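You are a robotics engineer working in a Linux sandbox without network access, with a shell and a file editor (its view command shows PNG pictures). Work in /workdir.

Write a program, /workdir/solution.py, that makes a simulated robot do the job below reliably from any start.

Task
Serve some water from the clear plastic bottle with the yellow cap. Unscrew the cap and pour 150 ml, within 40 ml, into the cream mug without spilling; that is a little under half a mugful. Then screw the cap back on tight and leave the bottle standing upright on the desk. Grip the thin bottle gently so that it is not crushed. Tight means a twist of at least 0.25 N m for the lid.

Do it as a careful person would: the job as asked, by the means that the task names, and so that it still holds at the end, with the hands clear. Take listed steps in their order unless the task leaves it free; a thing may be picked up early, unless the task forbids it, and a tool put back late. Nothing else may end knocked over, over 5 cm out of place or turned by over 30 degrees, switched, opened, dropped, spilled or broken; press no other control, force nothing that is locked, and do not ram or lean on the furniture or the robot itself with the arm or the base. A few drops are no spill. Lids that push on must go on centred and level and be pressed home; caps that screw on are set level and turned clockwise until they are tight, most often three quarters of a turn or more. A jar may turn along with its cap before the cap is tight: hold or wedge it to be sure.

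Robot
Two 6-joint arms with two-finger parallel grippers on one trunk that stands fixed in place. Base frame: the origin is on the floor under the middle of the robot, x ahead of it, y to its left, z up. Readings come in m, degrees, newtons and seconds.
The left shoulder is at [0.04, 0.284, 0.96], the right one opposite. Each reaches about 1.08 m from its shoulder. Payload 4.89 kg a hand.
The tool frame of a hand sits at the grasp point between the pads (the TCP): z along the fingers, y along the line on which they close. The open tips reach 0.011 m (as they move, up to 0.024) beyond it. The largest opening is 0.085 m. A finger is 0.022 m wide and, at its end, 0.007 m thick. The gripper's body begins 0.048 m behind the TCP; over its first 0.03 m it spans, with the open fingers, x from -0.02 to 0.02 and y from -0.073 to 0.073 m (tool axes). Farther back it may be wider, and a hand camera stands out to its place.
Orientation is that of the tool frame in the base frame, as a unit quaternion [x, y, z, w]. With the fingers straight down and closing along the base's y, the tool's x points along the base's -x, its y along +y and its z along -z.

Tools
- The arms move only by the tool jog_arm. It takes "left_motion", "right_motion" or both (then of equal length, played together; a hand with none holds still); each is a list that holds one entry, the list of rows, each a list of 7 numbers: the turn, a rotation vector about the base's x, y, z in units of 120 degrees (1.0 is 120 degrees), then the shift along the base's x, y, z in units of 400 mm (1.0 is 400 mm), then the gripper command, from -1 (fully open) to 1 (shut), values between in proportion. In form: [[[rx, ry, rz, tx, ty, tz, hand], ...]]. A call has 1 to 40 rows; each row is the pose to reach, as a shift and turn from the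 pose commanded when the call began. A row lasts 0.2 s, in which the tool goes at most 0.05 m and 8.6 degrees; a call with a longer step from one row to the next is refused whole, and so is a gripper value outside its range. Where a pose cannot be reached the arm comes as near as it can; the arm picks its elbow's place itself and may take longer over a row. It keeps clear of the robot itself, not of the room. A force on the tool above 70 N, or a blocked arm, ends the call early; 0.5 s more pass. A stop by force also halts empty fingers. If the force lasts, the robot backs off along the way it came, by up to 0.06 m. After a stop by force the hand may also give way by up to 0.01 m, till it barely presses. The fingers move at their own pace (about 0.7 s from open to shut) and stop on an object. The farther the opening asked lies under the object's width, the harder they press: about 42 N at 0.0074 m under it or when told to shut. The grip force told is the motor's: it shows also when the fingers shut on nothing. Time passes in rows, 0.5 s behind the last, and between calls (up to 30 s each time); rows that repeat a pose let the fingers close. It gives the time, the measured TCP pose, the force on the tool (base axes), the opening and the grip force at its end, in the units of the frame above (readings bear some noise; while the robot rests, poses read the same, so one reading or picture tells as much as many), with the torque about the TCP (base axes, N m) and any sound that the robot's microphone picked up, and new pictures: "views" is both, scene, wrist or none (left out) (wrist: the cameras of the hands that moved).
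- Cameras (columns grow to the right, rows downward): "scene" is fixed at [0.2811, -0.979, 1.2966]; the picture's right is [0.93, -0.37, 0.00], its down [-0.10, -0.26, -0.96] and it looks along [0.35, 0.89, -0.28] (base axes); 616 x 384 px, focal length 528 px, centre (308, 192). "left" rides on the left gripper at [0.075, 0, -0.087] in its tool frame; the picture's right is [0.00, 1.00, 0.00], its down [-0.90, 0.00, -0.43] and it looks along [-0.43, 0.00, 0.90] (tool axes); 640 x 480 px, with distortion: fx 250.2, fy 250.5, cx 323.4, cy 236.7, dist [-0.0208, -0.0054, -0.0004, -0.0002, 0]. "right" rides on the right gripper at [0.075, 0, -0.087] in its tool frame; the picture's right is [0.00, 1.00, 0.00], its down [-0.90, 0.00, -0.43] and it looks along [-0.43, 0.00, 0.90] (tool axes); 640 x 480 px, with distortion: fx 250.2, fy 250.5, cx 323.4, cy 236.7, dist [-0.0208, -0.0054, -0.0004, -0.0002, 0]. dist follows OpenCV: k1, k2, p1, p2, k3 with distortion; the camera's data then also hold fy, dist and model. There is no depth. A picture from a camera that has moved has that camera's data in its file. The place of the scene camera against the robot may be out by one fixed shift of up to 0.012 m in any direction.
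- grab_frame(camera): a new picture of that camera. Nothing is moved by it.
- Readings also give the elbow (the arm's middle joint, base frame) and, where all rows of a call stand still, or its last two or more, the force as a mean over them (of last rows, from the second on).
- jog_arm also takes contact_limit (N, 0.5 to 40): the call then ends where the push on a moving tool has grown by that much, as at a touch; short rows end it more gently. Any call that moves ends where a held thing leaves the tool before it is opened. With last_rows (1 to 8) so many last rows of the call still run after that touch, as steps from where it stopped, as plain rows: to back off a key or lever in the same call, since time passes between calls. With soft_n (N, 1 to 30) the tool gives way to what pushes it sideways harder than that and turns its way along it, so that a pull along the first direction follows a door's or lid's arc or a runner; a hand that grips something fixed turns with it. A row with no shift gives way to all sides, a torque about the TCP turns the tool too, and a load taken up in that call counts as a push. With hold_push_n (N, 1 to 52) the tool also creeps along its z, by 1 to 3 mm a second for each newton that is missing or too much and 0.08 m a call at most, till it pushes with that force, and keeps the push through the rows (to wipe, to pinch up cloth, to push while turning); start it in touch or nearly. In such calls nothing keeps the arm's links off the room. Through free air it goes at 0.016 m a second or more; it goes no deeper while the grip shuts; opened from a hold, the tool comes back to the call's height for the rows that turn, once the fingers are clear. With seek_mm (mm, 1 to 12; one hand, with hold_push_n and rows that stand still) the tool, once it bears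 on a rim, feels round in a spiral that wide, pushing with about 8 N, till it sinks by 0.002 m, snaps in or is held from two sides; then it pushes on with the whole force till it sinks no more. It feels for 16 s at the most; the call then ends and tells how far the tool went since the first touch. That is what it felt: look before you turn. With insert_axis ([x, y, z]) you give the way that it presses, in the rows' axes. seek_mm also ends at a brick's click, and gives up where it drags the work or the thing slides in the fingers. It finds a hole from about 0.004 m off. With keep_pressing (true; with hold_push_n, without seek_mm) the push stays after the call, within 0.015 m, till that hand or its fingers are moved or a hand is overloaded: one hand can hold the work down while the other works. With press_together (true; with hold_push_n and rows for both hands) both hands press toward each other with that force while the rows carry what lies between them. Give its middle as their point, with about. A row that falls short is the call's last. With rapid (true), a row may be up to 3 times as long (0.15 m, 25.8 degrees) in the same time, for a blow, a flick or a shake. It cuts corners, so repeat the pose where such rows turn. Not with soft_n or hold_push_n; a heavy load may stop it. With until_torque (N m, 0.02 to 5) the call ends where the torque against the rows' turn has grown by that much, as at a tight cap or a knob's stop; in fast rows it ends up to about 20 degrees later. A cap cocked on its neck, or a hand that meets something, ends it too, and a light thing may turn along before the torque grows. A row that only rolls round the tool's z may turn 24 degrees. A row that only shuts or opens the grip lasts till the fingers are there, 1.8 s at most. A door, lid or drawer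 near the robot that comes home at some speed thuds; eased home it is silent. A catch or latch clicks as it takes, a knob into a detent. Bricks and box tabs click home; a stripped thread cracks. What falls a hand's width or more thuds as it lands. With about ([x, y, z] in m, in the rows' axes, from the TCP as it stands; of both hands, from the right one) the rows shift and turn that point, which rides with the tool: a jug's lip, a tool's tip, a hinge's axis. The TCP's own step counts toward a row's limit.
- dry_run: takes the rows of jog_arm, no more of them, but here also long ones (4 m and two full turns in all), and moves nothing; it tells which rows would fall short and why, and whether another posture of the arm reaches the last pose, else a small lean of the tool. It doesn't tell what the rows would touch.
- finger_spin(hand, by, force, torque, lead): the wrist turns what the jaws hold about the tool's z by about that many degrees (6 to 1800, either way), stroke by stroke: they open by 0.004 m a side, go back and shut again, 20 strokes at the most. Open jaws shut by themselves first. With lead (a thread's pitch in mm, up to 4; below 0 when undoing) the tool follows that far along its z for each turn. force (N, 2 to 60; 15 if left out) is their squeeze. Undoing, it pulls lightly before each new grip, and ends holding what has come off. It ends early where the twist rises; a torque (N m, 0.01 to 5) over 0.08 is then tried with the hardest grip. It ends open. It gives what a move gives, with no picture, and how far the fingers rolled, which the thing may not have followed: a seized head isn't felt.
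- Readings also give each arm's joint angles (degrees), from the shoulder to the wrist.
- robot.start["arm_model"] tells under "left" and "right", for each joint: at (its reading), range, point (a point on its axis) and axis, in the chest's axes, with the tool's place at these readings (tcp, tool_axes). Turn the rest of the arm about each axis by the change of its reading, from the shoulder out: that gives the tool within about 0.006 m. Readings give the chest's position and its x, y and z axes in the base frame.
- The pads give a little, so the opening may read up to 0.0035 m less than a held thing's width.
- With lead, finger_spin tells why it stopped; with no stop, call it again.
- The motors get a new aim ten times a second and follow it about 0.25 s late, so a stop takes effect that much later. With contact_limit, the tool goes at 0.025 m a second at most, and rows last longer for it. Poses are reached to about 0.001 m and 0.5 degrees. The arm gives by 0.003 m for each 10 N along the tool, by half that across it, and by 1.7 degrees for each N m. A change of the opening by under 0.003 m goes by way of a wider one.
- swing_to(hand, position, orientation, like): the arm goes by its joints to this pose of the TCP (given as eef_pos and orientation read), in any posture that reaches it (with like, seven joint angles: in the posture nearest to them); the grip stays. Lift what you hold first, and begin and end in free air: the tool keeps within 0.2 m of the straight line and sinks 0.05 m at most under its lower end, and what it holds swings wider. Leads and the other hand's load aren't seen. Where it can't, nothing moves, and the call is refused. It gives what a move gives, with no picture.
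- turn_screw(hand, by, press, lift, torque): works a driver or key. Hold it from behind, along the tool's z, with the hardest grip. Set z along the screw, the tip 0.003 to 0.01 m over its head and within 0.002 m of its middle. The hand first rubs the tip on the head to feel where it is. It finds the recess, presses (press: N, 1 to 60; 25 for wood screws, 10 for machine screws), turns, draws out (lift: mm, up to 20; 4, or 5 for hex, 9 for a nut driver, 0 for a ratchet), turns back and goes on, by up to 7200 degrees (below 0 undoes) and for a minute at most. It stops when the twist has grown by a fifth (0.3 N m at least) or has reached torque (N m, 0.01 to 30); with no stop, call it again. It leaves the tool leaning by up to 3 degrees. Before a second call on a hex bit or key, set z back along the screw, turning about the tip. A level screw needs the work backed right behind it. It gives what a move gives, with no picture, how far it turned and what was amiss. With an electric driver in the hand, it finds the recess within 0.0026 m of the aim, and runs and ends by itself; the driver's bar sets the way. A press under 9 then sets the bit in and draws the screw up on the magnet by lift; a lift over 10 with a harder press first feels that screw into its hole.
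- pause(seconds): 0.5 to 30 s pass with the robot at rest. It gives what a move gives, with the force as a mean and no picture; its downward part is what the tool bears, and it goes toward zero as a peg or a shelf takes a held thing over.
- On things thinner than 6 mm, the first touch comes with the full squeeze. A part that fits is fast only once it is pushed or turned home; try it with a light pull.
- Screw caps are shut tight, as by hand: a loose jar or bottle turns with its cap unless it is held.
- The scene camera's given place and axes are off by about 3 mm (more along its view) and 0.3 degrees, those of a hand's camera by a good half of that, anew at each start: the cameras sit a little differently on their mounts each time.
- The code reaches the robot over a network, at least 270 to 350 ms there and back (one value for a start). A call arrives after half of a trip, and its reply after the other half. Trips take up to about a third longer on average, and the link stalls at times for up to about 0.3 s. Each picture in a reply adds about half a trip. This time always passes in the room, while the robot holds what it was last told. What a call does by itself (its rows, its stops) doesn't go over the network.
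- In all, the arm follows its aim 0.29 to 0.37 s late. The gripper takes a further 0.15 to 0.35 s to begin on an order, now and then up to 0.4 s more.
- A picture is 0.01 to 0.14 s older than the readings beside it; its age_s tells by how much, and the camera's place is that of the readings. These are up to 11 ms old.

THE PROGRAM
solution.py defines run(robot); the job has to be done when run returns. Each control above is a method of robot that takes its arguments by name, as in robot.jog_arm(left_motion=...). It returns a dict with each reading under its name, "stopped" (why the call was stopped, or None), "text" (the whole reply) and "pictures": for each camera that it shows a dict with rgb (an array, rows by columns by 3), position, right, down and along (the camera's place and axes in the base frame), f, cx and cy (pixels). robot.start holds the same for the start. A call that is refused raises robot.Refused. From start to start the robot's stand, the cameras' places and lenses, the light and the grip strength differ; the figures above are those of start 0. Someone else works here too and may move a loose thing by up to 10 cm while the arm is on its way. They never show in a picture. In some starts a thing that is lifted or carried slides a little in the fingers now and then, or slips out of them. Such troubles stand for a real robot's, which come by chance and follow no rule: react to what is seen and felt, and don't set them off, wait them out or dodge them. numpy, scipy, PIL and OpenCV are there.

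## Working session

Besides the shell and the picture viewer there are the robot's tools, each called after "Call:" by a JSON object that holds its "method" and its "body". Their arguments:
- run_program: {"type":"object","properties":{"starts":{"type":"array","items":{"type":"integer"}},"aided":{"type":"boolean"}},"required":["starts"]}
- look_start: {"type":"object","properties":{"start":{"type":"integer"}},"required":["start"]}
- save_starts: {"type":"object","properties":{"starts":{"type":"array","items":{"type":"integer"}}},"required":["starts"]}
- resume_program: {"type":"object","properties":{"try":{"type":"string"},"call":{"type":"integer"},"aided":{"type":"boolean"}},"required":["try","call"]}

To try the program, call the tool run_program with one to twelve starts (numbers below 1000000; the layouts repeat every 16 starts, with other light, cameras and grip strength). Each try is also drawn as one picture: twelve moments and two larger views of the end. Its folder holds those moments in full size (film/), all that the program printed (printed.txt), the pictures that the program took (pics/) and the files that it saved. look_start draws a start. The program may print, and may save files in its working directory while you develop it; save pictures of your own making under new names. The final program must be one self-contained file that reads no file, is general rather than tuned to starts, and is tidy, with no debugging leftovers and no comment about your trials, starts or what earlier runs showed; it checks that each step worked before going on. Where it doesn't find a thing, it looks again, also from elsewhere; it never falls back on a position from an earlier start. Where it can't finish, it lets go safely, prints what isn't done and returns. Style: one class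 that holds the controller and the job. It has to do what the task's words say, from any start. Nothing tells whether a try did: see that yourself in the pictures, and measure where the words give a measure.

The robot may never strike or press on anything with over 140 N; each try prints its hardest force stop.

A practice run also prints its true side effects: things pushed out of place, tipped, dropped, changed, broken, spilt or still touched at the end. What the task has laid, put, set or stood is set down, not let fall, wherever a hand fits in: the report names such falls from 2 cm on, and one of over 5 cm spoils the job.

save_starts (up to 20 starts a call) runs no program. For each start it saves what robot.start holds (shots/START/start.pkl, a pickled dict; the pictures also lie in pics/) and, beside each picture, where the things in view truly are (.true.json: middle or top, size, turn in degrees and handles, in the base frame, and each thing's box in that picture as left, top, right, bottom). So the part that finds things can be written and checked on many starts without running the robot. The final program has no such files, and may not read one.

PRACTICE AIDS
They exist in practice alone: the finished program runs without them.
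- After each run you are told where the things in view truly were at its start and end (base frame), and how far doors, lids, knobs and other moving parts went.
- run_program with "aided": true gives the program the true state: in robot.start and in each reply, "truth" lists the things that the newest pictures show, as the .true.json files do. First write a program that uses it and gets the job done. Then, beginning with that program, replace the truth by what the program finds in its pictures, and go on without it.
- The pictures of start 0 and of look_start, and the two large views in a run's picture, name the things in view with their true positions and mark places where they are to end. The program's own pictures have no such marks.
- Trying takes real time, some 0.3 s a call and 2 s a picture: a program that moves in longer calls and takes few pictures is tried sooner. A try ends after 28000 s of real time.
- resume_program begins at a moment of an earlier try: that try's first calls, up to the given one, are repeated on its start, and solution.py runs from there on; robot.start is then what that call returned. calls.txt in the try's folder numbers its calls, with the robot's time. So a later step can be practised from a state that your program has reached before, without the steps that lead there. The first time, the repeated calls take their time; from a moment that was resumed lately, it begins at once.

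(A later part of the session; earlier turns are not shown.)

```bash
cd /workdir; sed -n 1,420p dev/main.py
```

```text
"""Serve 150 ml of water from the bottle with the yellow cap into the cream mug.

The right hand holds the bottle from the side and weighs what it pours. The left
hand works the cap from above, and its camera watches the desk.
"""
import cv2
import numpy as np
from scipy.optimize import least_squares
from scipy.spatial.transform import Rotation

X, Y, UP = np.eye(3)


class WaterServer:
    """The controller and the job. Lengths are in m, angles in degrees."""

    # The bottle, as heights over its foot.
    RING_HEIGHT, LIP_HEIGHT, CAP_HEIGHT = 0.2003, 0.213, 0.2105
    LIP_RADIUS = 0.0108
    GRIP_HEIGHT, HIGHEST_GRIP, CARRY_HEIGHT = 0.113, 0.125, 0.03
    THREAD_PITCH, THREAD_RISE = 0.0037, 0.003
    CAP_DEPTH = 0.013           # how far beyond the left TCP the cap is gripped

    # Round things as circles: radius, height over the thing's middle, and
    # whether only the half toward the camera can be seen.
    CAP = ((0.0154, -0.0063, False), (0.0154, 0.0048, False), (0.0144, 0.0063, False))
    RING = ((0.0153, -0.0016, True), (0.0153, 0.0006, True), (0.0145, 0.0016, True))
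    CAP_ON_RING = ((0.0153, -0.0113, True),) + CAP
    MUG = ((0.037, -0.0475, False), (0.039, 0.0475, False))
    MUG_HEIGHT, MUG_REACH = 0.095, 0.077

    # The weight (N) that the bottle keeps at a tilt, and the way of its lip.
    KEPT_WEIGHT = (2.0, 3.0, 3.45, 3.75, 4.05, 4.35, 4.6, 4.9, 5.3)
    KEPT_TILT = (88.0, 84.2, 82.2, 80.0, 78.0, 75.5, 72.0, 68.0, 60.0)
    LIP_TILTS = (0, 30, 45, 60, 66, 72, 82, 90)
    LIP_RISE = (0.245, 0.26, 0.225, 0.182, 0.163, 0.145, 0.125, 0.12)
    LIP_BACK = (0.13, 0.075, 0.05, 0.006, 0, 0, 0, 0)

    POUR_AZIMUTH, DRY_TILT, ML_PER_DEGREE = 55.0, 55.0, 26.0

    SERVING_ML, SERVING_TOLERANCE_ML, NEWTON_PER_ML = 150, 40, 0.00981
    GENTLE_FORCE, FIRMEST_FORCE = 15.0, 22.0
    TIGHT_TORQUE, ENOUGH_TORQUE = 0.39, 0.33
    FULL_OPENING, CAP_OPENING, FINGERTIP = 0.085, 0.048, 0.021
    WRIST_LIMIT, TURNING_YAW = 168.0, 90
    LEFT_BASE, LEFT_REACH = np.array([0.04, 0.417, 0.0]), 0.78
    SIDE_POSTURE = (10, 30, 0, 110, 50, -70, 0)

    ANGLES = np.linspace(0, 2 * np.pi, 48, endpoint=False)
    DIRECTIONS = np.c_[np.cos(ANGLES), np.sin(ANGLES)]

    def __init__(self, robot):
        self.robot = robot
        self.state = dict(robot.start)
        self.white = {name: self.white_point(picture["rgb"])
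                      for name, picture in robot.start["pictures"].items()}
        self.opening = {"left": self.FULL_OPENING, "right": self.FULL_OPENING}
        self.desk = None            # height of the desk
        self.foot = None            # where the bottle stands, or last stood
        self.mug = None             # the middle of the mug's foot
        self.azimuth = None         # the way that the right fingers point
        self.ring = None            # the neck ring, in the right tool's frame
        self.pivot = None           # the bottle's axis between the right pads
        self.cap = UP * self.CAP_DEPTH  # the held cap, in the left tool's frame
        self.ring_bias = np.zeros(3)    # the right camera's error in seeing the ring
        self.cap_bias = np.zeros(3)     # the left camera's error in seeing the cap
        self.ring_to_cap = None     # how high the tight cap's middle is over the ring
        self.tight_gap = None       # the gap that shows under the tight cap
        self.hold_width = 0.0585
        self.hold_force = self.GENTLE_FORCE
        self.bottle_lifted = False
        self.tilt = 0.0
        self.desk_view = None
        self.full_weight = None
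        self.left_to_do = ["unscrew the cap", "pour the water", "screw the cap back on",
                           "leave the bottle standing"]

    # ------------------------------------------------------------ geometry

    @staticmethod
    def unit(vector):
        return vector / np.linalg.norm(vector)

    @staticmethod
    def flat(vector):
        return np.array([vector[0], vector[1], 0.0])

    @staticmethod
    def turn(axis, angle):
        return Rotation.from_rotvec(axis * angle, degrees=True).as_matrix()

    @staticmethod
    def turn_between(start, end):
        """The least rotation that takes one direction to another."""
        return Rotation.align_vectors([end], [start])[0].as_matrix()

    @classmethod
    def circles(cls, middle, *radii):
        return middle + np.vstack([np.c_[cls.DIRECTIONS * radius, np.zeros(48)] for radius in radii])

    @classmethod
    def sideways(cls, azimuth, tilt=0.0):
        """Level fingers, camera on top, rolled to their left by the tilt."""
        return cls.turn(UP, azimuth) @ np.c_[UP, -Y, X] @ cls.turn(UP, -tilt)

    @classmethod
    def downward(cls, yaw=0.0, lean=0.0):
        """Fingers down, leaning away from the camera's side by the lean."""
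        return cls.turn(UP, yaw) @ cls.turn(Y, -lean) @ np.diag([-1.0, 1.0, -1.0])

    # -------------------------------------------------------------- motion

    def call(self, control, **arguments):
        reply = getattr(self.robot, control)(**arguments)
        self.state.update(reply)
        return reply

    def pose(self, hand):
        return (np.array(self.state[hand + "_eef_pos"]),
                Rotation.from_quat(self.state[hand + "_orientation"]).as_matrix())

    def in_tool(self, hand, point):
        position, rotation = self.pose(hand)
        return rotation.T @ (point - position)

    def in_room(self, hand, point):
        position, rotation = self.pose(hand)
        return position + rotation @ point

    def jog(self, hand, steps, **options):
        """Play (turn, shift) rows; return why the call was stopped, if it was."""
        grip = 1 - 2 * self.opening[hand] / self.FULL_OPENING
        rows = [np.r_[turn / 120, shift / 0.4, grip].tolist() for turn, shift in steps]
        return self.call("jog_arm", **{hand + "_motion": [rows]}, **options)["stopped"]

    def shift(self, hand, by=0 * UP, turn=0 * UP, step=0.03, angle=7.0, rest=0, **options):
        count = np.ceil(max(np.linalg.norm(by) / step, np.linalg.norm(turn) / angle, 1))
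        count = int(min(count, 40 - rest))
        parts = [min(row / count, 1) for row in range(1, count + rest + 1)]
        return self.jog(hand, [(turn * part, by * part) for part in parts], **options)

    def way_to(self, hand, position, rotation):
        now, facing = self.pose(hand)
        return Rotation.from_matrix(rotation @ facing.T).as_rotvec(degrees=True), position - now

    def move(self, hand, position, rotation=None, **options):
        """Go straight to a pose, and check that an unstopped move got there."""
        rotation = self.pose(hand)[1] if rotation is None else rotation
        for _ in range(2):
            turn, by = self.way_to(hand, position, rotation)
            stopped = self.shift(hand, by, turn, **options)
            turn, by = self.way_to(hand, position, rotation)
            if stopped or (np.linalg.norm(by) < 0.004 and np.linalg.norm(turn) < 2.5):
                return stopped
        raise RuntimeError(f"the {hand} hand can't reach {position.round(3)}")

    def set_opening(self, hand, width):
        self.opening[hand] = width
        self.shift(hand, rest=2)

    def wrist(self):
        return self.state["left_joint angles"][-1]

    def roll_left(self, wrist_angle):
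        self.shift("left", turn=UP * (wrist_angle - self.wrist()), angle=16)

    def load(self, hand, seconds=1.0):
        """The weight that a hand bears (N)."""
        return -self.call("pause", seconds=seconds)[hand + "_mean force"][2]

    # -------------------------------------------------------------- vision

    @staticmethod
    def white_point(rgb):
        """The colour of the bright, plain surfaces: the camera's colour cast."""
        pixels = rgb[::4, ::4].reshape(-1, 3).astype(np.float32)
        brightness = pixels.min(axis=1)
        low, high = np.percentile(brightness, (72, 92))
        return np.median(pixels[(brightness >= low) & (brightness <= high)], axis=0)

    def develop(self, camera, picture):
        """Add maps of brightness, lack of blue and excess of red to a picture."""
        rgb = picture["rgb"].astype(np.float32) / self.white[camera]
        red, green, blue = cv2.split(cv2.GaussianBlur(rgb, (0, 0), 0.7))
        level = (red + green) / 2 + 1e-3
        return dict(picture, camera=camera, rgb=rgb, level=level, warmth=1 - blue / level,
                    redness=(red - green) / level, position=np.array(picture["position"]),
                    axes=np.array([picture[key] for key in ("right", "down", "along")]))

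    def look(self, camera):
        return self.develop(camera, self.call("grab_frame", camera=camera)["pictures"][camera])

    @staticmethod
    def project(view, points):
        local = (points - view["position"]) @ view["axes"].T
        x, y = local[:, :2].T / np.maximum(local[:, 2], 1e-3)
        k1, k2, p1, p2, k3 = view.get("dist", (0,) * 5)
        square = np.minimum(x * x + y * y, 4.0)
        gain = 1 + square * (k1 + square * (k2 + square * k3))
        u = x * gain + 2 * p1 * x * y + p2 * (square + 2 * x * x)
        v = y * gain + 2 * p2 * x * y + p1 * (square + 2 * y * y)
        return np.c_[view["cx"] + view["f"] * u, view["cy"] + view.get("fy", view["f"]) * v]

    def sample(self, view, image, points):
        """The values of a map of the picture at points of the room."""
        u, v = self.project(view, np.array(points)).astype(np.float32).T[:, None]
        return cv2.remap(image, u, v, cv2.INTER_LINEAR, borderMode=cv2.BORDER_REPLICATE)[0]

    @staticmethod
    def yellow(view):
        """Scores that pass 1 on the cap's plastic: as it is, and paled by glare."""
        level, warmth, redness = view["level"], view["warmth"], view["redness"]
        coloured = np.minimum((0.6 - redness) / 0.2, level * warmth / 0.17)
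        glaring = np.clip((level - 1) / 0.3, 0, 1)
        return [np.minimum(coloured, np.minimum(warmth / least, redness / least_red))
                for least, least_red in ((0.42, 0.115), (0.22, 0.115 - 0.07 * glaring))]

    @staticmethod
    def cream(view):
        """Scores that pass 1 on the mug's glaze."""
        warmth, redness = (cv2.GaussianBlur(view[key], (0, 0), 1) for key in ("warmth", "redness"))
        hue = np.minimum((redness + 0.03) / 0.03, (0.16 - redness) / 0.05)
        pale = np.minimum(hue, np.minimum((0.5 - warmth) / 0.1, view["level"] / 0.3))
        return [np.minimum(pale, warmth / least) for least in (0.08, 0.105)]

    @staticmethod
    def outlines(score, thinnest):
        """Outlines of the blobs in a score map, without parts thinner than so many pixels."""
        zoom = 2
        mask = (cv2.resize(score, None, fx=zoom, fy=zoom) > 1).astype(np.uint8)
        blobs = cv2.findContours(mask, cv2.RETR_EXTERNAL, cv2.CHAIN_APPROX_NONE)[0]
        cv2.drawContours(mask, [blob for blob in blobs if len(blob) < 2500], -1, 1, cv2.FILLED)
        radius = max(1.0, thinnest * zoom / 2)
        core = (cv2.distanceTransform(mask, cv2.DIST_L2, 5) > radius).astype(np.uint8)
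        mask &= cv2.distanceTransform(1 - core, cv2.DIST_L2, 5) <= radius + 1
        blobs = cv2.findContours(mask, cv2.RETR_EXTERNAL, cv2.CHAIN_APPROX_NONE)[0]
        return [(blob[:, 0] + 0.5) / zoom - 0.5 for blob in blobs if len(blob) > 25 * zoom]

    def edge_offsets(self, view, tips):
        """How far outside each of an outline's tips the colour is half changed (pixels)."""
        offsets = np.linspace(-2.0, 2.5, 19)
        spots = (tips[:, None] + self.DIRECTIONS[:, None] * offsets[:, None]).astype(np.float32)
        colours = cv2.remap(view["rgb"], spots[..., 0], spots[..., 1], cv2.INTER_LINEAR)
        colours -= 0.8 * colours.mean(axis=2, keepdims=True)
        colours -= colours[:, -2:].mean(axis=1, keepdims=True)
        inside = colours[:, :2].mean(axis=1, keepdims=True)
        share = (colours * inside).sum(axis=2) / ((inside * inside).sum(axis=2) + 1e-6)
        return offsets[0] + np.clip(share, 0, 1).mean(axis=1) * np.ptp(offsets)

    def silhouette(self, view, shape, middle, axis):
        """How far a round thing reaches in the picture, in each direction."""
        toward = view["position"] - middle
        toward = self.unit(toward - axis * (toward @ axis))
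        spokes = self.DIRECTIONS @ np.array([toward, np.cross(axis, toward)])
        front = spokes[self.DIRECTIONS[:, 0] > -0.01]
        points = np.vstack([middle + axis * height + radius * (front if half else spokes)
                            for radius, height, half in shape])
        return (self.project(view, points) @ self.DIRECTIONS.T).max(axis=0)

    def fit(self, view, outline, shape, axis, usable=True, height=None):
        """Place a round thing so that it fills an outline; give its middle and the misfit."""
        reach = outline @ self.DIRECTIONS.T
        tips = outline[reach.argmax(axis=0)]
        corner = np.array(view["level"].shape[::-1]) - 2
        usable = usable & np.all((tips > 1) & (tips < corner), axis=1)
        if usable.sum() < 18:
            return None, np.inf
        reach = reach.max(axis=0) + self.edge_offsets(view, tips)
        size = np.ptp(outline, axis=0).max()
        ray = np.r_[(outline.mean(axis=0) - (view["cx"], view["cy"])) / view["f"], 1] @ view["axes"]
        depth = view["f"] * 2.3 * shape[0][0] / size
        guess = view["position"] + ray * depth

        def misses(middle):
            miss = (self.silhouette(view, shape, middle, axis) - reach)[usable]
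            return miss if height is None else np.r_[miss, [(middle[2] - height) * 300] * 40]

        if height is not None and ray[2] < -0.05:
            guess = view["position"] + ray * (height - view["position"][2]) / ray[2]
        result = least_squares(misses, guess, loss="cauchy", f_scale=0.5 + 0.005 * size,
                               x_scale=0.01, xtol=1e-5, ftol=1e-4, max_nfev=30)
        return result.x, np.percentile(np.abs(result.fun[:usable.sum()]), 62) / (size + 25)

    def matches(self, view, scores, shapes, accept, axis=UP, thinnest=1.5, worst=0.02, **options):
        """The misfit and the place of each acceptable blob. Shapes come with the
        height of their middle over the point that is wanted."""
        for score in scores:
            for outline in self.outlines(score, thinnest):
                for shape, offset in shapes:
                    middle, misfit = self.fit(view, outline, shape, axis, **options)
                    if misfit < worst and accept(middle - axis * offset):
                        yield misfit, middle - axis * offset

    def find(self, *arguments, **options):
        """The place of the best match, or None."""
        found = self.matches(*arguments, **options)
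        return min(found, key=lambda match: match[0], default=(None, None))[1]

    def fuse(self, sightings):
        """Join (view, point) pairs; a view tells the bearing better than the range."""
        total, weighted = np.zeros((3, 3)), np.zeros(3)
        for view, point in sightings:
            distance = np.linalg.norm(point - view["position"])
            along = np.outer(*[(point - view["position"]) / distance] * 2)
            across = 0.009 if view["camera"] == "scene" else 0.001 + 0.003 * distance
            depth = across + distance ** 2 / (view["f"] * 0.032)
            weight = (np.eye(3) - along) / across ** 2 + along / depth ** 2
            total, weighted = total + weight, weighted + weight @ point
        return np.linalg.solve(total, weighted)

    def sight_cap(self, view, near=None, within=0.17):
        """The cap on the standing bottle, as a list of one sighting or of none."""
        def accept(point):
            if near is None:
                return 0.4 < point[0] < 1.15 and abs(point[1]) < 0.6 and 0.8 < point[2] < 1.15
            ray = self.unit(near - view["position"])
            slack = 0.15 * np.linalg.norm(near - view["position"])
            off = point - near
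            off -= ray * np.clip(off @ ray, -slack, slack)
            return np.linalg.norm(off) < within and abs(off[2]) < 0.03

        point = self.find(view, self.yellow(view), ((self.CAP_ON_RING, 0), (self.CAP, 0)), accept)
        return [] if point is None else [(view, point)]

    def sight_mug(self, view):
        """The middle of the mug's foot, or None."""
        def accept(point):
            near = self.foot if self.mug is None else self.mug
            return abs(point[2] - self.desk) < 0.006 and np.linalg.norm(point - near) < 0.45

        middle = self.desk + self.MUG_HEIGHT / 2
        thinnest = 0.022 * view["f"] / max(view["position"][2] - middle, 0.2)
        foot = self.find(view, self.cream(view), ((self.MUG, self.MUG_HEIGHT / 2),), accept,
                         thinnest=thinnest, worst=0.025, height=middle)
        return None if foot is None else self.flat(foot) + UP * self.desk

    def sight_ring(self):
        """The neck ring of the bottle between the right fingers, in the tool's frame."""
        view, rotation = self.look("right"), self.pose("right")[1]
        shapes = ((self.RING, 0), (self.CAP_ON_RING, self.CAP_HEIGHT - self.RING_HEIGHT))
        axis, ring = X, None

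        def accept(point):
            return np.linalg.norm(self.in_tool("right", point) - 0.07 * X) < 0.075

        for _ in range(2):
            point = self.find(view, self.yellow(view), shapes, accept, rotation @ axis, 6)
            if point is None:
                break
            ring = self.in_tool("right", point) - self.ring_bias
            if self.pivot is None:
                break
            axis = self.unit(ring - self.pivot)
        return ring

    def sight_held_cap(self, shape):
        """The cap between the left fingers, in the tool's frame."""
        view = self.look("left")

        def accept(point):
            return np.linalg.norm(self.in_tool("left", point) - 0.01 * UP) < 0.03

        point = self.find(view, self.yellow(view), ((shape, 0),), accept, -self.pose("left")[1][:, 2],
                          thinnest=10, usable=np.abs(self.DIRECTIONS[:, 1]) > 0.55)
        return None if point is None else self.in_tool("left", point)

    def sight_fallen_cap(self, view):
        """A cap on the desk: its middle and, if it is on its edge, the bearing of its axis."""
        def accept(point):
            return (0 < point[2] - self.desk < 0.02
                    and np.linalg.norm(self.flat(point) - self.LEFT_BASE) < self.LEFT_REACH + 0.15)

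        scores, found = self.yellow(view), []
        for bearing in (None, *range(0, 180, 15)):
            axis, height = (UP, 0.0063) if bearing is None else (self.turn(UP, bearing) @ X, 0.0154)
            found += [(misfit, point, bearing) for misfit, point in self.matches(
                view, scores, ((self.CAP, 0),), accept, axis, height=self.desk + height)]
        return min(found, key=lambda match: match[0], default=(None,) * 3)[1:]

    def shows_top(self, view, cap):
        """Whether a level cap's upper face is plain yellow, with no dark or clear hollow."""
        face = cap + UP * 0.0063
        rim, wall = (self.sample(view, view["level"], self.circles(face, radius))
                     for radius in (0.0138, 0.011))
        warmth = self.sample(view, view["warmth"], self.circles(face, 0.005))
        return np.median(warmth) > 0.22 and np.percentile(wall, 35) > 0.8 * np.median(rim)

    def cap_gap(self):
        """How far over the ring's middle the cap's lower edge is seen."""
        view = self.look("right")
        heights = np.arange(0, 0.013, 0.0002)
        front = self.ring + self.ring_bias - UP * 0.0153
        spots = [self.in_room("right", front + X * height) for height in heights]
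        bare = self.sample(view, cv2.blur(self.yellow(view)[0], (15, 1)), spots) < 1
        return heights[bare].max() if bare.any() else 0.0

    # ------------------------------------------------------ finding things

    def watch(self, point):
        """Put the left hand where its camera overlooks a point at the cap's height."""
        position = point + (-0.14, 0.11, 0.19)
        position[0] = min(position[0], 0.72)
        self.move("left", position, self.downward(lean=25), step=0.045)

    def survey(self):
        """Find the bottle, the desk's height and the mug."""
        first = [sighting for name in ("scene", "right", "left") for sighting
                 in self.sight_cap(self.develop(name, self.robot.start["pictures"][name]))]
        height = self.pose("left")[0][2] - 0.17
        sweep = [(None, np.array([x, y, height])) for x in (0.8, 0.68) for y in (0.2, 0.0, -0.1)]
        for earlier, guess in first + sweep:
            self.watch(guess)
            view = self.look("left")
            seen = self.sight_cap(view, None if earlier is None else guess)
            if seen:
                seen += self.sight_cap(self.look("scene"), seen[0][1], within=0.035)
                self.note_bottle(self.fuse(seen))
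                self.desk_view = dict(view, bottle=self.foot)
                self.find_mug(view)
                return
```

```bash
cd /workdir; sed -n 420,820p dev/main.py
```

```text
                return
        raise RuntimeError("the bottle is nowhere to be seen")

    def note_bottle(self, cap):
        self.foot = cap - UP * self.CAP_HEIGHT
        self.desk = self.foot[2]

    def find_bottle(self):
        """Look again for the standing bottle, and for the mug beside it."""
        cap = self.foot + UP * self.CAP_HEIGHT
        left_view = self.look("left")
        seen = self.sight_cap(self.look("right"), cap) + self.sight_cap(left_view, cap)
        if len(seen) < 2:
            seen += self.sight_cap(self.look("scene"), cap)
        if not seen:
            self.survey()
            return
        self.note_bottle(self.fuse(seen))
        mug = self.sight_mug(left_view)
        self.mug = self.mug if mug is None else mug

    def find_mug(self, view=None):
        """Look for the mug with the left camera, also from other places."""
        home = self.pose("left")[0]
        for aside in ((0, 0, 0), (0.04, 0.03, 0.05), (-0.07, 0.06, 0.06), (0, 0.14, 0.06)):
            if any(aside):
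                self.move("left", home + aside)
                view = None
            mug = self.sight_mug(view or self.look("left"))
            if mug is not None:
                self.mug = mug
                return
        raise RuntimeError("the mug is nowhere to be seen")

    def bare_spot(self, view, near, fits):
        """The nearest fitting place round which a picture shows plain desk, or just the bottle."""
        grid = np.arange(-0.3, 0.301, 0.01)
        for offset in sorted(((x, y, 0.0) for x in grid for y in grid), key=np.linalg.norm):
            if fits(near + offset):
                spots = self.circles(near + offset, 0.02, 0.045, 0.07)
                level, warmth = (self.sample(view, view[key], spots) for key in ("level", "warmth"))
                bottle = np.linalg.norm(spots - view.get("bottle", self.foot), axis=1) < 0.06
                if np.mean((level > 0.65) & (np.abs(warmth) < 0.1) | bottle) > 0.85:
                    return near + offset
        raise RuntimeError("there is no fitting free place on the desk")

    def clearance(self, foot, azimuth):
        """The gap from the mug to a standing bottle and to the right hand round it."""
        _, across, ahead = self.sideways(azimuth).T @ (self.mug - foot)
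        bottle = np.hypot(across, ahead) - 0.032 - self.MUG_REACH
        fingers = np.hypot(max(abs(across) - 0.073, 0), max(ahead - 0.02, 0)) - 0.04
        body = np.hypot(max(abs(across) - 0.045, 0), max(ahead + 0.078, 0)) - self.MUG_REACH
        return min(bottle, fingers, body)

    # ---------------------------------------------------------- the bottle

    def take_bottle(self):
        """Come up to the bottle in steps, looking after each, and grip it."""
        standoffs, stage = (0.17, 0.11, 0.065, 0.0), 0
        for attempt in range(16):
            if stage == 0:
                self.azimuth = max((35, 50, 65),
                                   key=lambda way: min(self.clearance(self.foot, way), 0.02))
            rotation = self.sideways(self.azimuth)
            ahead = rotation[:, 2]
            target = self.foot + UP * self.GRIP_HEIGHT - ahead * standoffs[stage]
            if attempt == 0:
                self.call("swing_to", hand="right", position=(target + UP * 0.14).tolist(),
                          orientation=Rotation.from_matrix(rotation).as_quat().tolist(),
                          like=list(self.SIDE_POSTURE))
                self.find_bottle()
                continue
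            self.move("right", target, rotation, step=0.02)
            if stage == len(standoffs) - 1:
                ring = self.sight_ring()
                if ring is not None and abs(ring[1]) < 0.008 and abs(ring[2]) < 0.015:
                    self.ring_bias = self.ring_bias + UP * ring[2] * 0.75
                    self.grip_bottle()
                    return
            before = self.foot
            self.find_bottle()
            moved = np.linalg.norm(self.foot - before)
            if moved > 0.012 or stage == len(standoffs) - 1:
                gap = self.in_tool("right", self.foot)[2]
                self.shift("right", -ahead * max(standoffs[0] - gap, 0), step=0.02)
                stage = 0
            elif moved < 0.005:
                stage += 1
        raise RuntimeError("the right hand can't line up with the bottle")

    def squeeze(self):
        """Close the right fingers on the standing bottle no harder than is needed."""
        for _ in range(5):
            self.set_opening("right", self.hold_width)
            excess = self.state["right_grasp_force"] - self.hold_force
            if -1.5 < excess < 3:
                break
            self.hold_width += np.clip(excess / 4200, -0.0012, 0.002)
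            self.hold_width = max(self.hold_width, self.state["right_width"] - 0.005, 0.0553)
        if self.state["right_grasp_force"] < 8:
            raise RuntimeError("the right fingers have no hold on the bottle")

    def squeeze_harder(self):
        if self.hold_force >= self.FIRMEST_FORCE:
            raise RuntimeError("the bottle turns with its cap even in the firmest safe grip")
        self.hold_force = min(self.hold_force + 3.5, self.FIRMEST_FORCE)
        self.squeeze()

    def grip_bottle(self):
        """Grip the bottle that stands between the open fingers, and note how it sits."""
        self.set_opening("right", 0.068)
        self.squeeze()
        self.pivot = None
        self.track_bottle()
        self.pivot = self.ring * (0, 1, 1)
        self.foot = self.flat(self.in_room("right", self.pivot)) + UP * self.desk

    def track_bottle(self):
        """See how the bottle sits in the hand now; it may slide or swing in the fingers."""
        for _ in range(2):
            ring = self.sight_ring()
            if ring is not None:
                self.ring = ring
                return
        raise RuntimeError("the bottle is not to be seen in the right hand")

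    def bottle_axis(self):
        return self.unit(self.ring - self.pivot)

    def on_bottle(self, height):
        """The point of the bottle's axis at this height over its foot, in the tool's frame."""
        return self.ring + self.bottle_axis() * (height - self.RING_HEIGHT)

    def hand_pose(self, point, height, frame):
        """The right tool's pose that lays the bottle along the frame's x, through a point."""
        rotation = frame @ self.turn_between(self.bottle_axis(), X)
        return point - rotation @ self.on_bottle(height), rotation

    def sits_well(self):
        grip_height = self.RING_HEIGHT - np.linalg.norm(self.ring - self.pivot)
        return (grip_height < self.HIGHEST_GRIP and self.bottle_axis()[0] > 0.98
                and self.state["right_grasp_force"] > 9)

    def carry(self, foot, azimuth):
        """Carry the upright bottle's foot to a point; after a slip, stand it and grip anew."""
        for _ in range(8):
            lifting = not self.bottle_lifted
            goal = self.foot + UP * self.CARRY_HEIGHT if lifting else foot
            pose = self.hand_pose(goal, 0, self.sideways(self.azimuth if lifting else azimuth))
            self.bottle_lifted = True
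            if lifting:
                stopped = self.move("right", *pose, step=0.005)
            else:
                stopped = self.move("right", *pose, step=0.006, angle=2, contact_limit=2.5)
                self.azimuth = self.azimuth if stopped else azimuth
            self.track_bottle()
            if lifting:
                self.pivot[1] = self.ring[1]    # hanging free, it lies flat between the pads
            if not self.sits_well() or (stopped and self.load("right") < 2.5):
                self.stand_bottle()
            elif not (lifting or stopped):
                return
        raise RuntimeError("the bottle keeps slipping in the fingers")

    def stand_bottle(self):
        """Set the bottle down where it is, let it settle upright, and grip it anew."""
        frame = self.sideways(self.azimuth)
        foot = self.in_room("right", self.on_bottle(0))
        upright = (self.pose("right")[1] @ self.bottle_axis())[2] > 0.995
        if not (upright and self.load("right") < 1.5):
            self.move("right", *self.hand_pose(self.flat(foot) + UP * (self.desk + 0.008), 0, frame),
                      step=0.005, angle=2)
            self.shift("right", -UP * 0.016, step=0.002, contact_limit=2.5)
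            for _ in range(8):
                self.shift("right", -UP * 0.0007, rest=3)
                if self.state["right_mean force"][2] > -1.5:
                    break
            else:
                raise RuntimeError("the desk doesn't take the bottle's weight")
        self.bottle_lifted = False
        self.set_opening("right", 0.07)
        self.set_opening("right", 0.08)
        self.track_bottle()
        self.foot = self.flat(self.in_room("right", self.ring)) + UP * self.desk
        if abs(self.in_room("right", self.ring)[2] - self.desk - self.RING_HEIGHT) > 0.008:
            raise RuntimeError("the bottle doesn't stand upright")
        self.move("right", self.foot + UP * self.GRIP_HEIGHT, frame, step=0.008, angle=3)
        self.grip_bottle()

    def stand_where(self, fits):
        """Stand the bottle on the nearest fitting free place that is clear of the mug."""
        start = self.foot
        least = min(self.clearance(start, self.azimuth), 0.02) - 0.002
        spot = self.bare_spot(self.desk_view, start, lambda spot: (
            fits(spot) and self.clearance(spot, self.azimuth) > 0.03
            and self.clearance((start + spot) / 2, self.azimuth) > least))
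        for part in np.linspace(0, 1, int(np.linalg.norm(spot - start) / 0.07) + 2)[1:]:
            self.carry(start + (spot - start) * part + UP * self.CARRY_HEIGHT, self.azimuth)
        self.stand_bottle()

    def stand_within_reach(self):
        """See that the bottle stands clear of the mug, where the left hand can work its cap."""
        def distance(spot):
            return np.linalg.norm(self.flat(spot) - self.LEFT_BASE)

        if distance(self.foot) > self.LEFT_REACH + 0.02 or self.clearance(self.foot, self.azimuth) < 0.01:
            self.stand_where(lambda spot: distance(spot) < self.LEFT_REACH)

    # ------------------------------------------------------------- the cap

    def twist(self):
        """The twist between the hands about the upright; it is positive against tightening."""
        return (self.state["left_wrist_torque"][2] - self.state["right_wrist_torque"][2]) / 2

    def measure_cap(self):
        """The cap's middle, from above. Two views half a turn apart cancel the camera's error."""
        guess = self.foot + UP * self.CAP_HEIGHT
        self.move("left", guess + UP * 0.07, self.downward())
        points = []
        for wrist_angle in (180 - self.WRIST_LIMIT, -self.WRIST_LIMIT):
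            self.roll_left(wrist_angle)
            points += [self.fuse([sighting]) for sighting
                       in self.sight_cap(self.look("left"), guess, within=0.012)]
        if len(points) < 2:
            points.append(guess)
        return self.flat(np.mean(points, axis=0)) + UP * guess[2]

    def level_left(self):
        """The left tool's present orientation, set exactly upright."""
        rotation = self.pose("left")[1]
        return self.turn_between(rotation[:, 2], -UP) @ rotation

    def grip_cap(self, cap):
        self.move("left", cap + UP * self.CAP_DEPTH, self.level_left(), step=0.01)
        self.move("left", cap + UP * self.CAP_DEPTH, self.level_left())
        self.set_opening("left", 0.0)
        if not self.holds_cap():
            raise RuntimeError("the left fingers missed the cap")

    def holds_cap(self):
        return self.opening["left"] == 0 and 0.027 < self.state["left_width"] < 0.036

    def regrip_cap(self, cap, wrist_angle):
        self.set_opening("left", self.CAP_OPENING)
        self.roll_left(wrist_angle)
        self.grip_cap(cap)

    def cap_lifts(self, by):
        """Pull lightly; tell whether the cap comes up."""
        return not self.shift("left", UP * by, step=0.0015, contact_limit=4)

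    def unscrew(self):
        cap = self.measure_cap()
        error = (self.ring - self.in_tool("right", cap)) * (0, 1, 1)
        self.ring_bias = self.ring_bias + error
        self.ring, self.pivot = self.ring - error, self.pivot - error
        self.ring_to_cap = cap[2] - self.in_room("right", self.ring)[2]
        self.tight_gap = self.cap_gap()
        self.set_opening("left", self.CAP_OPENING)
        self.grip_cap(cap)
        seen = self.sight_held_cap(self.CAP_ON_RING)
        if seen is not None and np.linalg.norm(seen - self.in_tool("left", cap)) < 0.005:
            self.cap_bias = seen - self.in_tool("left", cap)
        self.take_off_cap(cap)
        self.left_to_do.remove("unscrew the cap")

    def take_off_cap(self, cap):
        for _ in range(4):
            while self.wrist() < self.WRIST_LIMIT - 35:
                self.shift("left", turn=UP * 33, angle=3, rest=1)
                if abs(self.twist()) < 0.25:
                    break
                self.squeeze_harder()
            angle = self.WRIST_LIMIT - self.wrist()
            self.shift("left", UP * self.THREAD_PITCH * angle / 360, UP * angle, angle=12)
            if self.cap_lifts(0.015):
                self.shift("left", UP * 0.025, step=0.005)
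                return
            self.regrip_cap(cap + UP * 0.002, 0)
        raise RuntimeError("the cap doesn't come off")

    def track_cap(self):
        """See how the cap sits in the left fingers, as it may slide; False if it is gone."""
        seen = self.sight_held_cap(self.CAP) if self.holds_cap() else None
        if seen is not None:
            self.cap = (seen - self.cap_bias) * (1, 0, 1)
        return self.holds_cap()

    def parking(self):
        """The place beside the mug where the left hand waits and has the mug in view."""
        return self.mug + (-0.02, 0.17, 0.28)

    def pass_mug(self, position):
        """Take the left hand to a place, past the mug on the robot's side and never over it."""
        now = self.pose("left")[0]
        height = max(position[2], now[2], self.desk + 0.27)
        if height > now[2] + 0.03:
            self.move("left", self.flat(now) + UP * height)
        if abs(self.wrist()) > 90:
            self.roll_left(20)
        if (now[1] - self.mug[1]) * (position[1] - self.mug[1]) < 0:
            self.move("left", self.flat(self.mug) - X * 0.08 + UP * height, self.downward())
        self.move("left", position, self.downward())

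    def park_cap(self):
        """Take the cap out of the bottle's way; if it has fallen or falls, fetch it."""
        for _ in range(5):
            if not self.holds_cap():
                self.fetch_cap()
            self.pass_mug(self.parking())
            if self.holds_cap():
                return
        raise RuntimeError("the cap keeps slipping out of the fingers")

    def tight_cap(self):
        """Where the middle of the cap is when it is tight."""
        return self.in_room("right", self.ring) + UP * self.ring_to_cap

    def cap_rise(self):
        """How far the held cap is over its seat on the start of the thread."""
        return self.in_room("left", self.cap)[2] - self.tight_cap()[2] - self.THREAD_RISE

    def seat_cap(self):
        """Lower the cap over the neck, and feel round until it has sunk to the thread."""
        seat = self.tight_cap() + UP * self.THREAD_RISE
        self.roll_left(self.WRIST_LIMIT)
        for height in (0.03, 0.022):
            if not self.track_cap():
                return False
            rotation = self.level_left()
            self.move("left", seat + UP * height - rotation @ self.cap, rotation, step=0.005)
        self.shift("left", -UP * 0.028, step=0.002, contact_limit=4)
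        for width in (4, 5, 7):
            if self.cap_rise() < 0.0035 or not self.holds_cap():
                break
            self.shift("left", rest=3, hold_push_n=8, seek_mm=width)
        return self.holds_cap()

    def catch_thread(self, regrip):
        """Start the cap on its thread; a light pull shows whether it has caught."""
        if regrip and self.cap_rise() < 0.009:
            self.regrip_cap(self.tight_cap() + UP * self.THREAD_RISE, self.WRIST_LIMIT)
            self.cap = UP * self.CAP_DEPTH
            self.shift("left", rest=3, hold_push_n=8, seek_mm=4)
        self.shift("left", turn=-UP * 120, angle=8, hold_push_n=5, until_torque=0.15)
        if self.cap_lifts(0.01):
            self.shift("left", UP * 0.025, step=0.005)
            return False
        return self.holds_cap()

    def tighten(self):
        """Turn the cap until the twist rises, then in small steps until it is tight."""
        twists = []
        for _ in range(45):
            room = self.wrist() + self.WRIST_LIMIT
            if room < 6:
                self.regrip_cap(self.tight_cap() + UP * 0.001, 60)
                twists = []
            elif len(twists) % 4 == 0 and max(twists[-2:], default=0) < 0.08:
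                self.shift("left", turn=-UP * min(room, 300), angle=7.6,
                           hold_push_n=4, until_torque=0.12)
                twists = [0.0]
            else:
                self.shift("left", turn=-UP * (4 if twists[-1] < 0.3 else 2.5), angle=2, rest=2)
                twists.append(self.twist())
                if twists[-1] > self.TIGHT_TORQUE:
                    return
                if len(twists) > 5 and 0.1 < twists[-1] < twists[-5] + 0.03:
                    if min(twists[-2:]) > self.ENOUGH_TORQUE:
                        return
                    self.squeeze_harder()
                    twists = [0.0]
        raise RuntimeError("the cap doesn't get tight")

    def screw_on(self):
        for attempt in range(8):
            if not self.holds_cap():
                self.park_cap()
            self.stand_within_reach()
            self.pass_mug(self.tight_cap() + UP * 0.06)
            if not (self.seat_cap() and self.catch_thread(regrip=attempt > 0)):
                continue
            self.tighten()
            self.set_opening("left", self.CAP_OPENING)
            self.shift("left", UP * 0.05, step=0.015)
            self.track_bottle()
            if self.cap_gap() < self.tight_gap + 0.0012:
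                self.left_to_do.remove("screw the cap back on")
                return
            self.roll_left(-self.WRIST_LIMIT)
            self.grip_cap(self.tight_cap() + UP * 0.002)
            self.take_off_cap(self.tight_cap())
        raise RuntimeError("the cap doesn't go on its thread all the way")

    # -------------------------------------------------------- a fallen cap

    def find_fallen_cap(self):
        """Look from several places; give the cap's middle and, if on its edge, its bearing."""
        here = self.pose("left")[0]
        places = [self.flat(here) + UP * (self.desk + 0.28), self.parking()]
        places += [self.foot + aside for aside in ((0, 0.03, 0.3), (-0.1, -0.06, 0.3), (0.07, 0.1, 0.3))]
```

```bash
cd /workdir; sed -n 820,1100p dev/main.py
```

```text
        places += [self.foot + aside for aside in ((0, 0.03, 0.3), (-0.1, -0.06, 0.3), (0.07, 0.1, 0.3))]
        for place in places + [self.parking() + Y * 0.2]:
            self.pass_mug(place)
            view = self.look("left")
            cap, bearing = self.sight_fallen_cap(view)
            if cap is not None:
                return cap, bearing
            if np.linalg.norm(self.flat(place - self.foot)) < 0.04:
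                for _, cap in self.sight_cap(view, self.tight_cap() + UP * 0.006, within=0.012):
                    if self.shows_top(view, cap):
                        return cap, None
        raise RuntimeError("the cap has fallen and is nowhere to be seen")

    def make_room(self, cap):
        """Move the bottle away if it or the right arm is in the way to a cap on the desk."""
        def gap(foot):
            _, across, ahead = self.sideways(self.azimuth).T @ (cap - foot)
            return np.hypot(min(across, 0), max(ahead, 0))

        if gap(self.foot) < 0.15:
            self.pass_mug(self.parking())
            self.stand_where(lambda foot: gap(foot) > 0.17)

    def yaw_to_take(self, cap, bearing):
        """The left hand's yaw that keeps it off the mug and, for a cap on edge, spans its rim."""
        def merit(yaw):
            parts = cap + np.array([(0.08, 0, 0), (0, 0.045, 0), (0, -0.045, 0)]) @ self.downward(yaw).T
            gap = np.linalg.norm((parts - self.mug)[:, :2], axis=1).min()
            return min(gap, 0.11), -abs(yaw - self.TURNING_YAW)

        yaws = range(-150, 141, 10) if bearing is None else (bearing, bearing - 180)
        return max((yaw for yaw in yaws if -165 <= yaw <= 150), key=merit)

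    def touch_desk(self, point, yaw, lean):
        """Lower the left fingertips' lowest corner over a point until something bears."""
        rotation = self.downward(yaw, lean)
        position = self.flat(point) + UP * self.desk - rotation @ (0.011 * np.sign(lean), 0, self.FINGERTIP)
        self.move("left", position + UP * 0.07, rotation)
        if not self.move("left", position + UP * 0.02, step=0.005, contact_limit=3):
            self.shift("left", -UP * 0.03, step=0.002, contact_limit=3)

    def lay_cap(self, spot, lean=0):
        if np.linalg.norm(self.flat(self.pose("left")[0] - spot)) > 0.06:
            self.pass_mug(spot + UP * 0.27)
        self.touch_desk(spot, self.TURNING_YAW, lean)
        self.set_opening("left", 0.06)
        self.shift("left", UP * 0.1, step=0.015)

    def turning_spot(self):
        """A free place beside the mug where the left hand has room to lean."""
        self.pass_mug(self.parking())
        return self.bare_spot(self.look("left"), self.mug + (-0.03, 0.26, 0),
                              lambda spot: spot[1] > self.mug[1] + 0.22)

    def fetch_cap(self):
        """Take up the fallen cap. One that isn't top up is turned over in quarter turns."""
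        spot, self.cap = None, UP * self.CAP_DEPTH
        for _ in range(12):
            self.set_opening("left", self.CAP_OPENING)
            cap, bearing = self.find_fallen_cap()
            if cap[2] > self.desk + 0.1:
                rise = np.clip(cap[2] - self.tight_cap()[2], self.THREAD_RISE, 0.016)
                self.grip_cap(self.flat(cap) + UP * (self.tight_cap()[2] + rise))
                if not self.cap_lifts(0.015):
                    continue
                self.shift("left", UP * 0.025, step=0.005)
                return
            self.make_room(cap)
            self.pass_mug(self.flat(cap) + UP * (self.desk + 0.27))
            self.move("left", cap + UP * 0.1, self.downward(self.yaw_to_take(cap, bearing)))
            view = self.look("left")
            cap, bearing = self.sight_fallen_cap(view)
            if cap is None:
                continue
            top_up = bearing is None and self.shows_top(view, cap)
            to_edge = (bearing is None and not top_up
                       and spot is not None and np.linalg.norm(cap - spot) < 0.04)
            cap = cap - self.pose("left")[1] @ (self.cap_bias * (1, 1, 0))
            self.touch_desk(cap, self.yaw_to_take(cap, bearing), 32 if to_edge else 0)
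            self.shift("left", UP * 0.003)
            self.set_opening("left", 0.0)
            self.shift("left", UP * 0.05, step=0.005)
            if not self.holds_cap():
                continue
            if top_up:
                return
            spot = self.turning_spot() if spot is None else spot
            self.lay_cap(spot, -58 if to_edge or bearing is not None else 0)
        raise RuntimeError("the fallen cap can't be taken up")

    # ------------------------------------------------------------ the pour

    def pour_pose(self, tilt):
        """The right tool's pose for a tilt: the lip nears the mug's middle as the tilt grows."""
        frame = self.sideways(self.POUR_AZIMUTH, tilt)
        forward = -self.sideways(self.POUR_AZIMUTH)[:, 1]
        slid = self.RING_HEIGHT - np.linalg.norm(self.ring - self.pivot) - self.GRIP_HEIGHT
        rise = np.interp(tilt, self.LIP_TILTS, self.LIP_RISE) + max(slid - 0.005, 0)
        lip = self.mug + UP * rise - forward * np.interp(tilt, self.LIP_TILTS, self.LIP_BACK)
        return self.hand_pose(lip + frame[:, 1] * self.LIP_RADIUS, self.LIP_HEIGHT, frame)

    def tilt_to(self, tilt, step):
        count = int(np.clip(np.ceil(abs(tilt - self.tilt) / step), 2, 38))
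        goals = [self.pour_pose(part) for part in np.linspace(self.tilt, tilt, count + 1)[1:]]
        position, rotation = self.pose("right")
        off_turn, off_by = self.way_to("right", *self.pour_pose(self.tilt))
        steps = []
        for row, goal in enumerate(goals, 1):
            turn, by = self.way_to("right", *goal)
            late = max(1 - row / min(count, 4), 0)
            steps.append((turn - off_turn * late, by - off_by * late))
        stopped = self.jog("right", steps)
        self.tilt = tilt
        if stopped or np.linalg.norm(self.pose("right")[0] - goals[-1][0]) > 0.008:
            raise RuntimeError("the right hand can't follow the pour")
        self.track_bottle()

    def carry_round_mug(self, foot, azimuth):
        """Carry the bottle to a point on a curve that keeps its distance from the mug."""
        start = self.in_room("right", self.on_bottle(0)) if self.bottle_lifted else self.foot
        start = self.flat(start) + UP * max(start[2], self.desk + self.CARRY_HEIGHT)
        begin, end, first = self.flat(start - self.mug), self.flat(foot - self.mug), self.azimuth
        for part in np.linspace(0, 1, int(np.linalg.norm(foot - start) / 0.075) + 2)[1:]:
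            way = self.unit(self.unit(begin) * (1 - part) + self.unit(end) * part)
            radius = np.interp(part, (0, 1), np.linalg.norm((begin, end), axis=1))
            height = start[2] + (foot[2] - start[2]) * part
            self.carry(self.flat(self.mug) + way * radius + UP * height,
                       first + (azimuth - first) * part)

    def mug_has_moved(self):
        before = self.mug
        self.find_mug()
        return np.linalg.norm(self.mug - before) > 0.012

    def served(self, seconds):
        """The water (ml) that has left the bottle."""
        return (self.full_weight - self.load("right", seconds)) / self.NEWTON_PER_ML

    def tilt_for(self, served):
        weight = self.full_weight - served * self.NEWTON_PER_ML
        return np.interp(weight, self.KEPT_WEIGHT, self.KEPT_TILT)

    def ready_to_pour(self):
        """Bring the bottle to the mug and tilt it short of the flow; False if it must be redone."""
        position, rotation = self.pour_pose(0)
        self.carry_round_mug(position + rotation @ self.on_bottle(0), self.POUR_AZIMUTH)
        for tilt in (0, 28, self.DRY_TILT):
            if tilt:
                self.tilt_to(tilt, 2.5)
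            if not self.sits_well():
                return False
            before = self.mug
            if self.mug_has_moved():
                moved, self.mug = self.mug, before
                self.right_bottle()
                self.mug = moved
                self.move("left", self.parking())
                return False
        return True

    def right_bottle(self):
        if self.tilt > self.DRY_TILT:
            self.tilt_to(self.DRY_TILT, 4)
        if self.tilt > 0:
            self.tilt_to(0, 3.5)

    def pour(self):
        self.park_cap()
        self.find_mug()
        self.hold_force = self.GENTLE_FORCE
        if not -1.5 < self.state["right_grasp_force"] - self.hold_force < 3:
            self.squeeze()
        self.track_bottle()
        home, azimuth, served = self.foot, self.azimuth, 0.0
        for _ in range(6):
            if not self.ready_to_pour():
                self.right_bottle()
                continue
            if self.full_weight is None:
                self.full_weight = self.load("right", 16)
            self.tilt_to(self.tilt_for(self.SERVING_ML - 30), 1.6)
            for _ in range(8):
                self.call("pause", seconds=2.5)
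                served = self.served(6)
                if served > self.SERVING_ML - 15 or not self.sits_well():
                    break
                more = (self.SERVING_ML - served) / self.ML_PER_DEGREE
                self.tilt_to(min(self.tilt + min(more, 2), 90), 1.0)
            self.tilt_to(self.DRY_TILT, 4)
            served = self.served(14)
            self.right_bottle()
            if served > self.SERVING_ML - 25:
                break
        print(f"Poured {served:.0f} ml.")
        self.carry_round_mug(home + UP * self.CARRY_HEIGHT, azimuth)
        self.stand_bottle()
        if abs(served - self.SERVING_ML) < self.SERVING_TOLERANCE_ML:
            self.left_to_do.remove("pour the water")

    # ------------------------------------------------------------- the job

    def let_go(self):
        """Leave the bottle standing, a loose cap lying on the desk, and both hands clear."""
        if self.bottle_lifted:
            self.right_bottle()
            self.stand_bottle()
        if self.holds_cap() and np.linalg.norm(self.in_room("left", self.cap) - self.tight_cap()) > 0.014:
            self.lay_cap(self.turning_spot())
        if self.opening["left"] == 0:
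            self.set_opening("left", self.CAP_OPENING)
        self.shift("left", UP * 0.05, step=0.015)
        if self.azimuth is not None:
            self.set_opening("right", self.FULL_OPENING)
            self.shift("right", -self.pose("right")[1][:, 2] * 0.12, step=0.02)
            cap = self.foot + UP * self.CAP_HEIGHT
            if any(self.sight_cap(self.look(camera), cap, within=0.025) for camera in ("right", "left")):
                self.left_to_do.remove("leave the bottle standing")

    def run(self):
        try:
            self.survey()
            self.take_bottle()
            self.stand_within_reach()
            self.unscrew()
            self.pour()
            self.screw_on()
        except (RuntimeError, self.robot.Refused) as trouble:
            print(f"Stopping: {trouble}.")
        try:
            self.let_go()
        except (RuntimeError, self.robot.Refused) as trouble:
            print(f"Couldn't let go cleanly: {trouble}.")
        print("Not done: " + ", ".join(self.left_to_do) + "." if self.left_to_do else "Done.")


def run(robot):
    WaterServer(robot).run()
```

```bash
cd /workdir; ls runs/026_start26 runs/026_start26/film; cat runs/026_start26/printed.txt | head -30; cat dev/trace.py; wc -l runs/026_start26/dbg.txt
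```

```text
runs/026_start26:
calls.txt
dbg.txt
film
film.png
log.pkl
pics
printed.txt
snap.pkl
solution.py
start.pkl

runs/026_start26/film:
00_0s.png
01_23s.png
02_48s.png
03_73s.png
04_98s.png
05_124s.png
06_166s.png
07_212s.png
08_264s.png
09_329s.png
10_412s.png
11_507s.png
Stopping: the fallen cap can't be taken up.
Not done: pour the water, screw the cap back on, leave the bottle standing.


# ---- development tracer (not part of the final program)
import pickle, time, traceback, sys
np.set_printoptions(precision=4, suppress=True, linewidth=220)
_LOG=[];_T={}
def _p(*a):
    with open('dbg.txt','a') as f: print(*a,file=f)
def _r(v,k=1000,d=1): return None if v is None else (np.array(v)*k).round(d).tolist()
_call=WaterServer.call
def call(s,control,**k):
    who=[f.name for f in traceback.extract_stack()[:-1] if f.name in vars(WaterServer) and f.name not in ('call','jog','run','look')]
    try: rep=_call(s,control,**k)
    except Exception as e:
        _p('REFUSED',control,who,e);raise
    slim=dict(rep)
    _LOG.append(('/'.join(who),slim));n=len(_LOG)
    _SNAP[n]=pickle.dumps({a:b for a,b in vars(s).items() if a not in ('robot','state','desk_view')});_SNAP['view']=s.desk_view
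    if control=='grab_frame':
        for x in rep.get('truth') or []: _T[x['name']]=x
        return rep
    extra=[l for l in rep['text'].split('\n') if not any(l.startswith(q) for q in ('left_','right_','chest','time_s','left joints allow','right joints allow','stopped'))]
    h='left' if 'left_motion' in k or k.get('hand')=='left' else 'right';t=s.state
    st=(rep['stopped'] or '').replace('; the commanded pose is now the measured one','').replace('stopped in ','').split('; the commanded')[0].replace('the force on the tool changed by as much as was asked','touch').replace(' (right hand)','').replace(' (left hand)','')
    _p(f"#{n} t={t['time_s']:.0f} {'/'.join(who[-3:])} {h[0].upper()} {_r(t[h+'_eef_pos'])} F{_r(rep.get(h+'_mean force') or t[h+'_contact_force'],1,2)} T{t[h+'_wrist_torque'][2]} w{t[h+'_width']*1000:.1f} g{t[h+'_grasp_force']} j{t[h+'_joint angles'][-1]:.0f}"+(f" rg{t['right_grasp_force']}" if h=='left' else ''),('STOP '+st) if st else '',' | '.join(extra)[:200])
    return rep
WaterServer.call=call
def _spy(name,fmt):
    old=getattr(WaterServer,name)
    def new(s,*a,**k):
        out=old(s,*a,**k)
        try: _p(f'    @{len(_LOG)} {name}',fmt(s,out,a))
        except Exception as e: _p('    ',name,out,'?',repr(e))
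        return out
    new.__name__=name
    setattr(WaterServer,name,new)
def _c(n): return np.array(_T[n]['centre']) if n in _T else np.full(3,np.nan)
def _t(n): return f"{n[:3]}:{_r(_c(n),1000,0)} yaw {_T[n]['yaw']} tilt {_T[n]['tilt']}" if n in _T else ''
_spy('note_bottle',lambda s,o,a:f"{_r(a[0])} {_t('lid')}")
_spy('sight_mug',lambda s,o,a:f"{_r(o)} {_t('mug')}")
_spy('sight_ring',lambda s,o,a:f"{_r(o)} true mid {_r(s.in_tool('right',_c('water bottle')))} {_t('water bottle')}")
_spy('sight_held_cap',lambda s,o,a:f"{_r(o)} bias {_r(s.cap_bias)} true {_r(s.in_tool('left',_c('lid')))} {_t('lid')}")
_spy('measure_cap',lambda s,o,a:f"{_r(o)} foot {_r(s.foot)} {_t('lid')}")
_spy('cap_gap',lambda s,o,a:f"{_r(o)} {_t('lid')} {_t('water bottle')}")
_spy('bare_spot',lambda s,o,a:_r(o))
_spy('sight_fallen_cap',lambda s,o,a:f"{_r(o[0])} {o[1]} {_t('lid')}")
_spy('shows_top',lambda s,o,a:f"{o} {_t('lid')}")
_SNAP={};_TEST=dict(drop=None)
exec(TESTCFG)
_jog=WaterServer.jog
def jog(s,hand,steps,**o):
    chain='/'.join(f.name for f in traceback.extract_stack()[:-1] if f.name in vars(WaterServer))
    d=_TEST['drop']
    if d and hand=='left' and s.opening['left']==0 and d[0] in chain and 'fetch' not in chain and 'cap_lifts' not in chain and len(steps)>2 and (np.linalg.norm(steps[-1][1])>d[2]):
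        _TEST['drop']=None;k=min(d[1],len(steps)-1)
        steps=list(steps)+[steps[-1]]*max(0,k+5-len(steps))
        rows=[np.r_[t/120,b/0.4,(1-2*0.035/0.085) if k<=i else 1].tolist() for i,(t,b) in enumerate(steps)]
        _p('DROP',d,chain,len(steps))
        s.call('jog_arm',left_motion=[rows]);s.call('jog_arm',left_motion=[[[0]*6+[1]]*4]);return 'dropped'
    return _jog(s,hand,steps,**o)
WaterServer.jog=jog
_spy('served',lambda s,o,a:f"{o:.0f}@{s.tilt:.1f} full {s.full_weight}")
_run=run
def run(robot):
    pickle.dump(dict(robot.start),open('start.pkl','wb'))
    try: (_TEST.get('resume') or _run)(robot)
    except Exception:
        _p(traceback.format_exc());raise
    finally:
        for tag,rep in _LOG:
            for p in rep.get('pictures',{}).values():
                if isinstance(p['rgb'],np.ndarray): p['rgb']=cv2.imencode('.png',p['rgb'])[1].tobytes()
        pickle.dump(_LOG,open('log.pkl','wb'));pickle.dump(_SNAP,open('snap.pkl','wb'))

def restored(robot,blob):
    import base64,zlib
    w=WaterServer.__new__(WaterServer);w.robot=robot;w.state=dict(robot.start)
    a,view=pickle.loads(zlib.decompress(base64.b64decode(blob)));vars(w).update(pickle.loads(a));w.desk_view=view
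    w.call('pause',seconds=0.5)
    return w
261 runs/026_start26/dbg.txt
```

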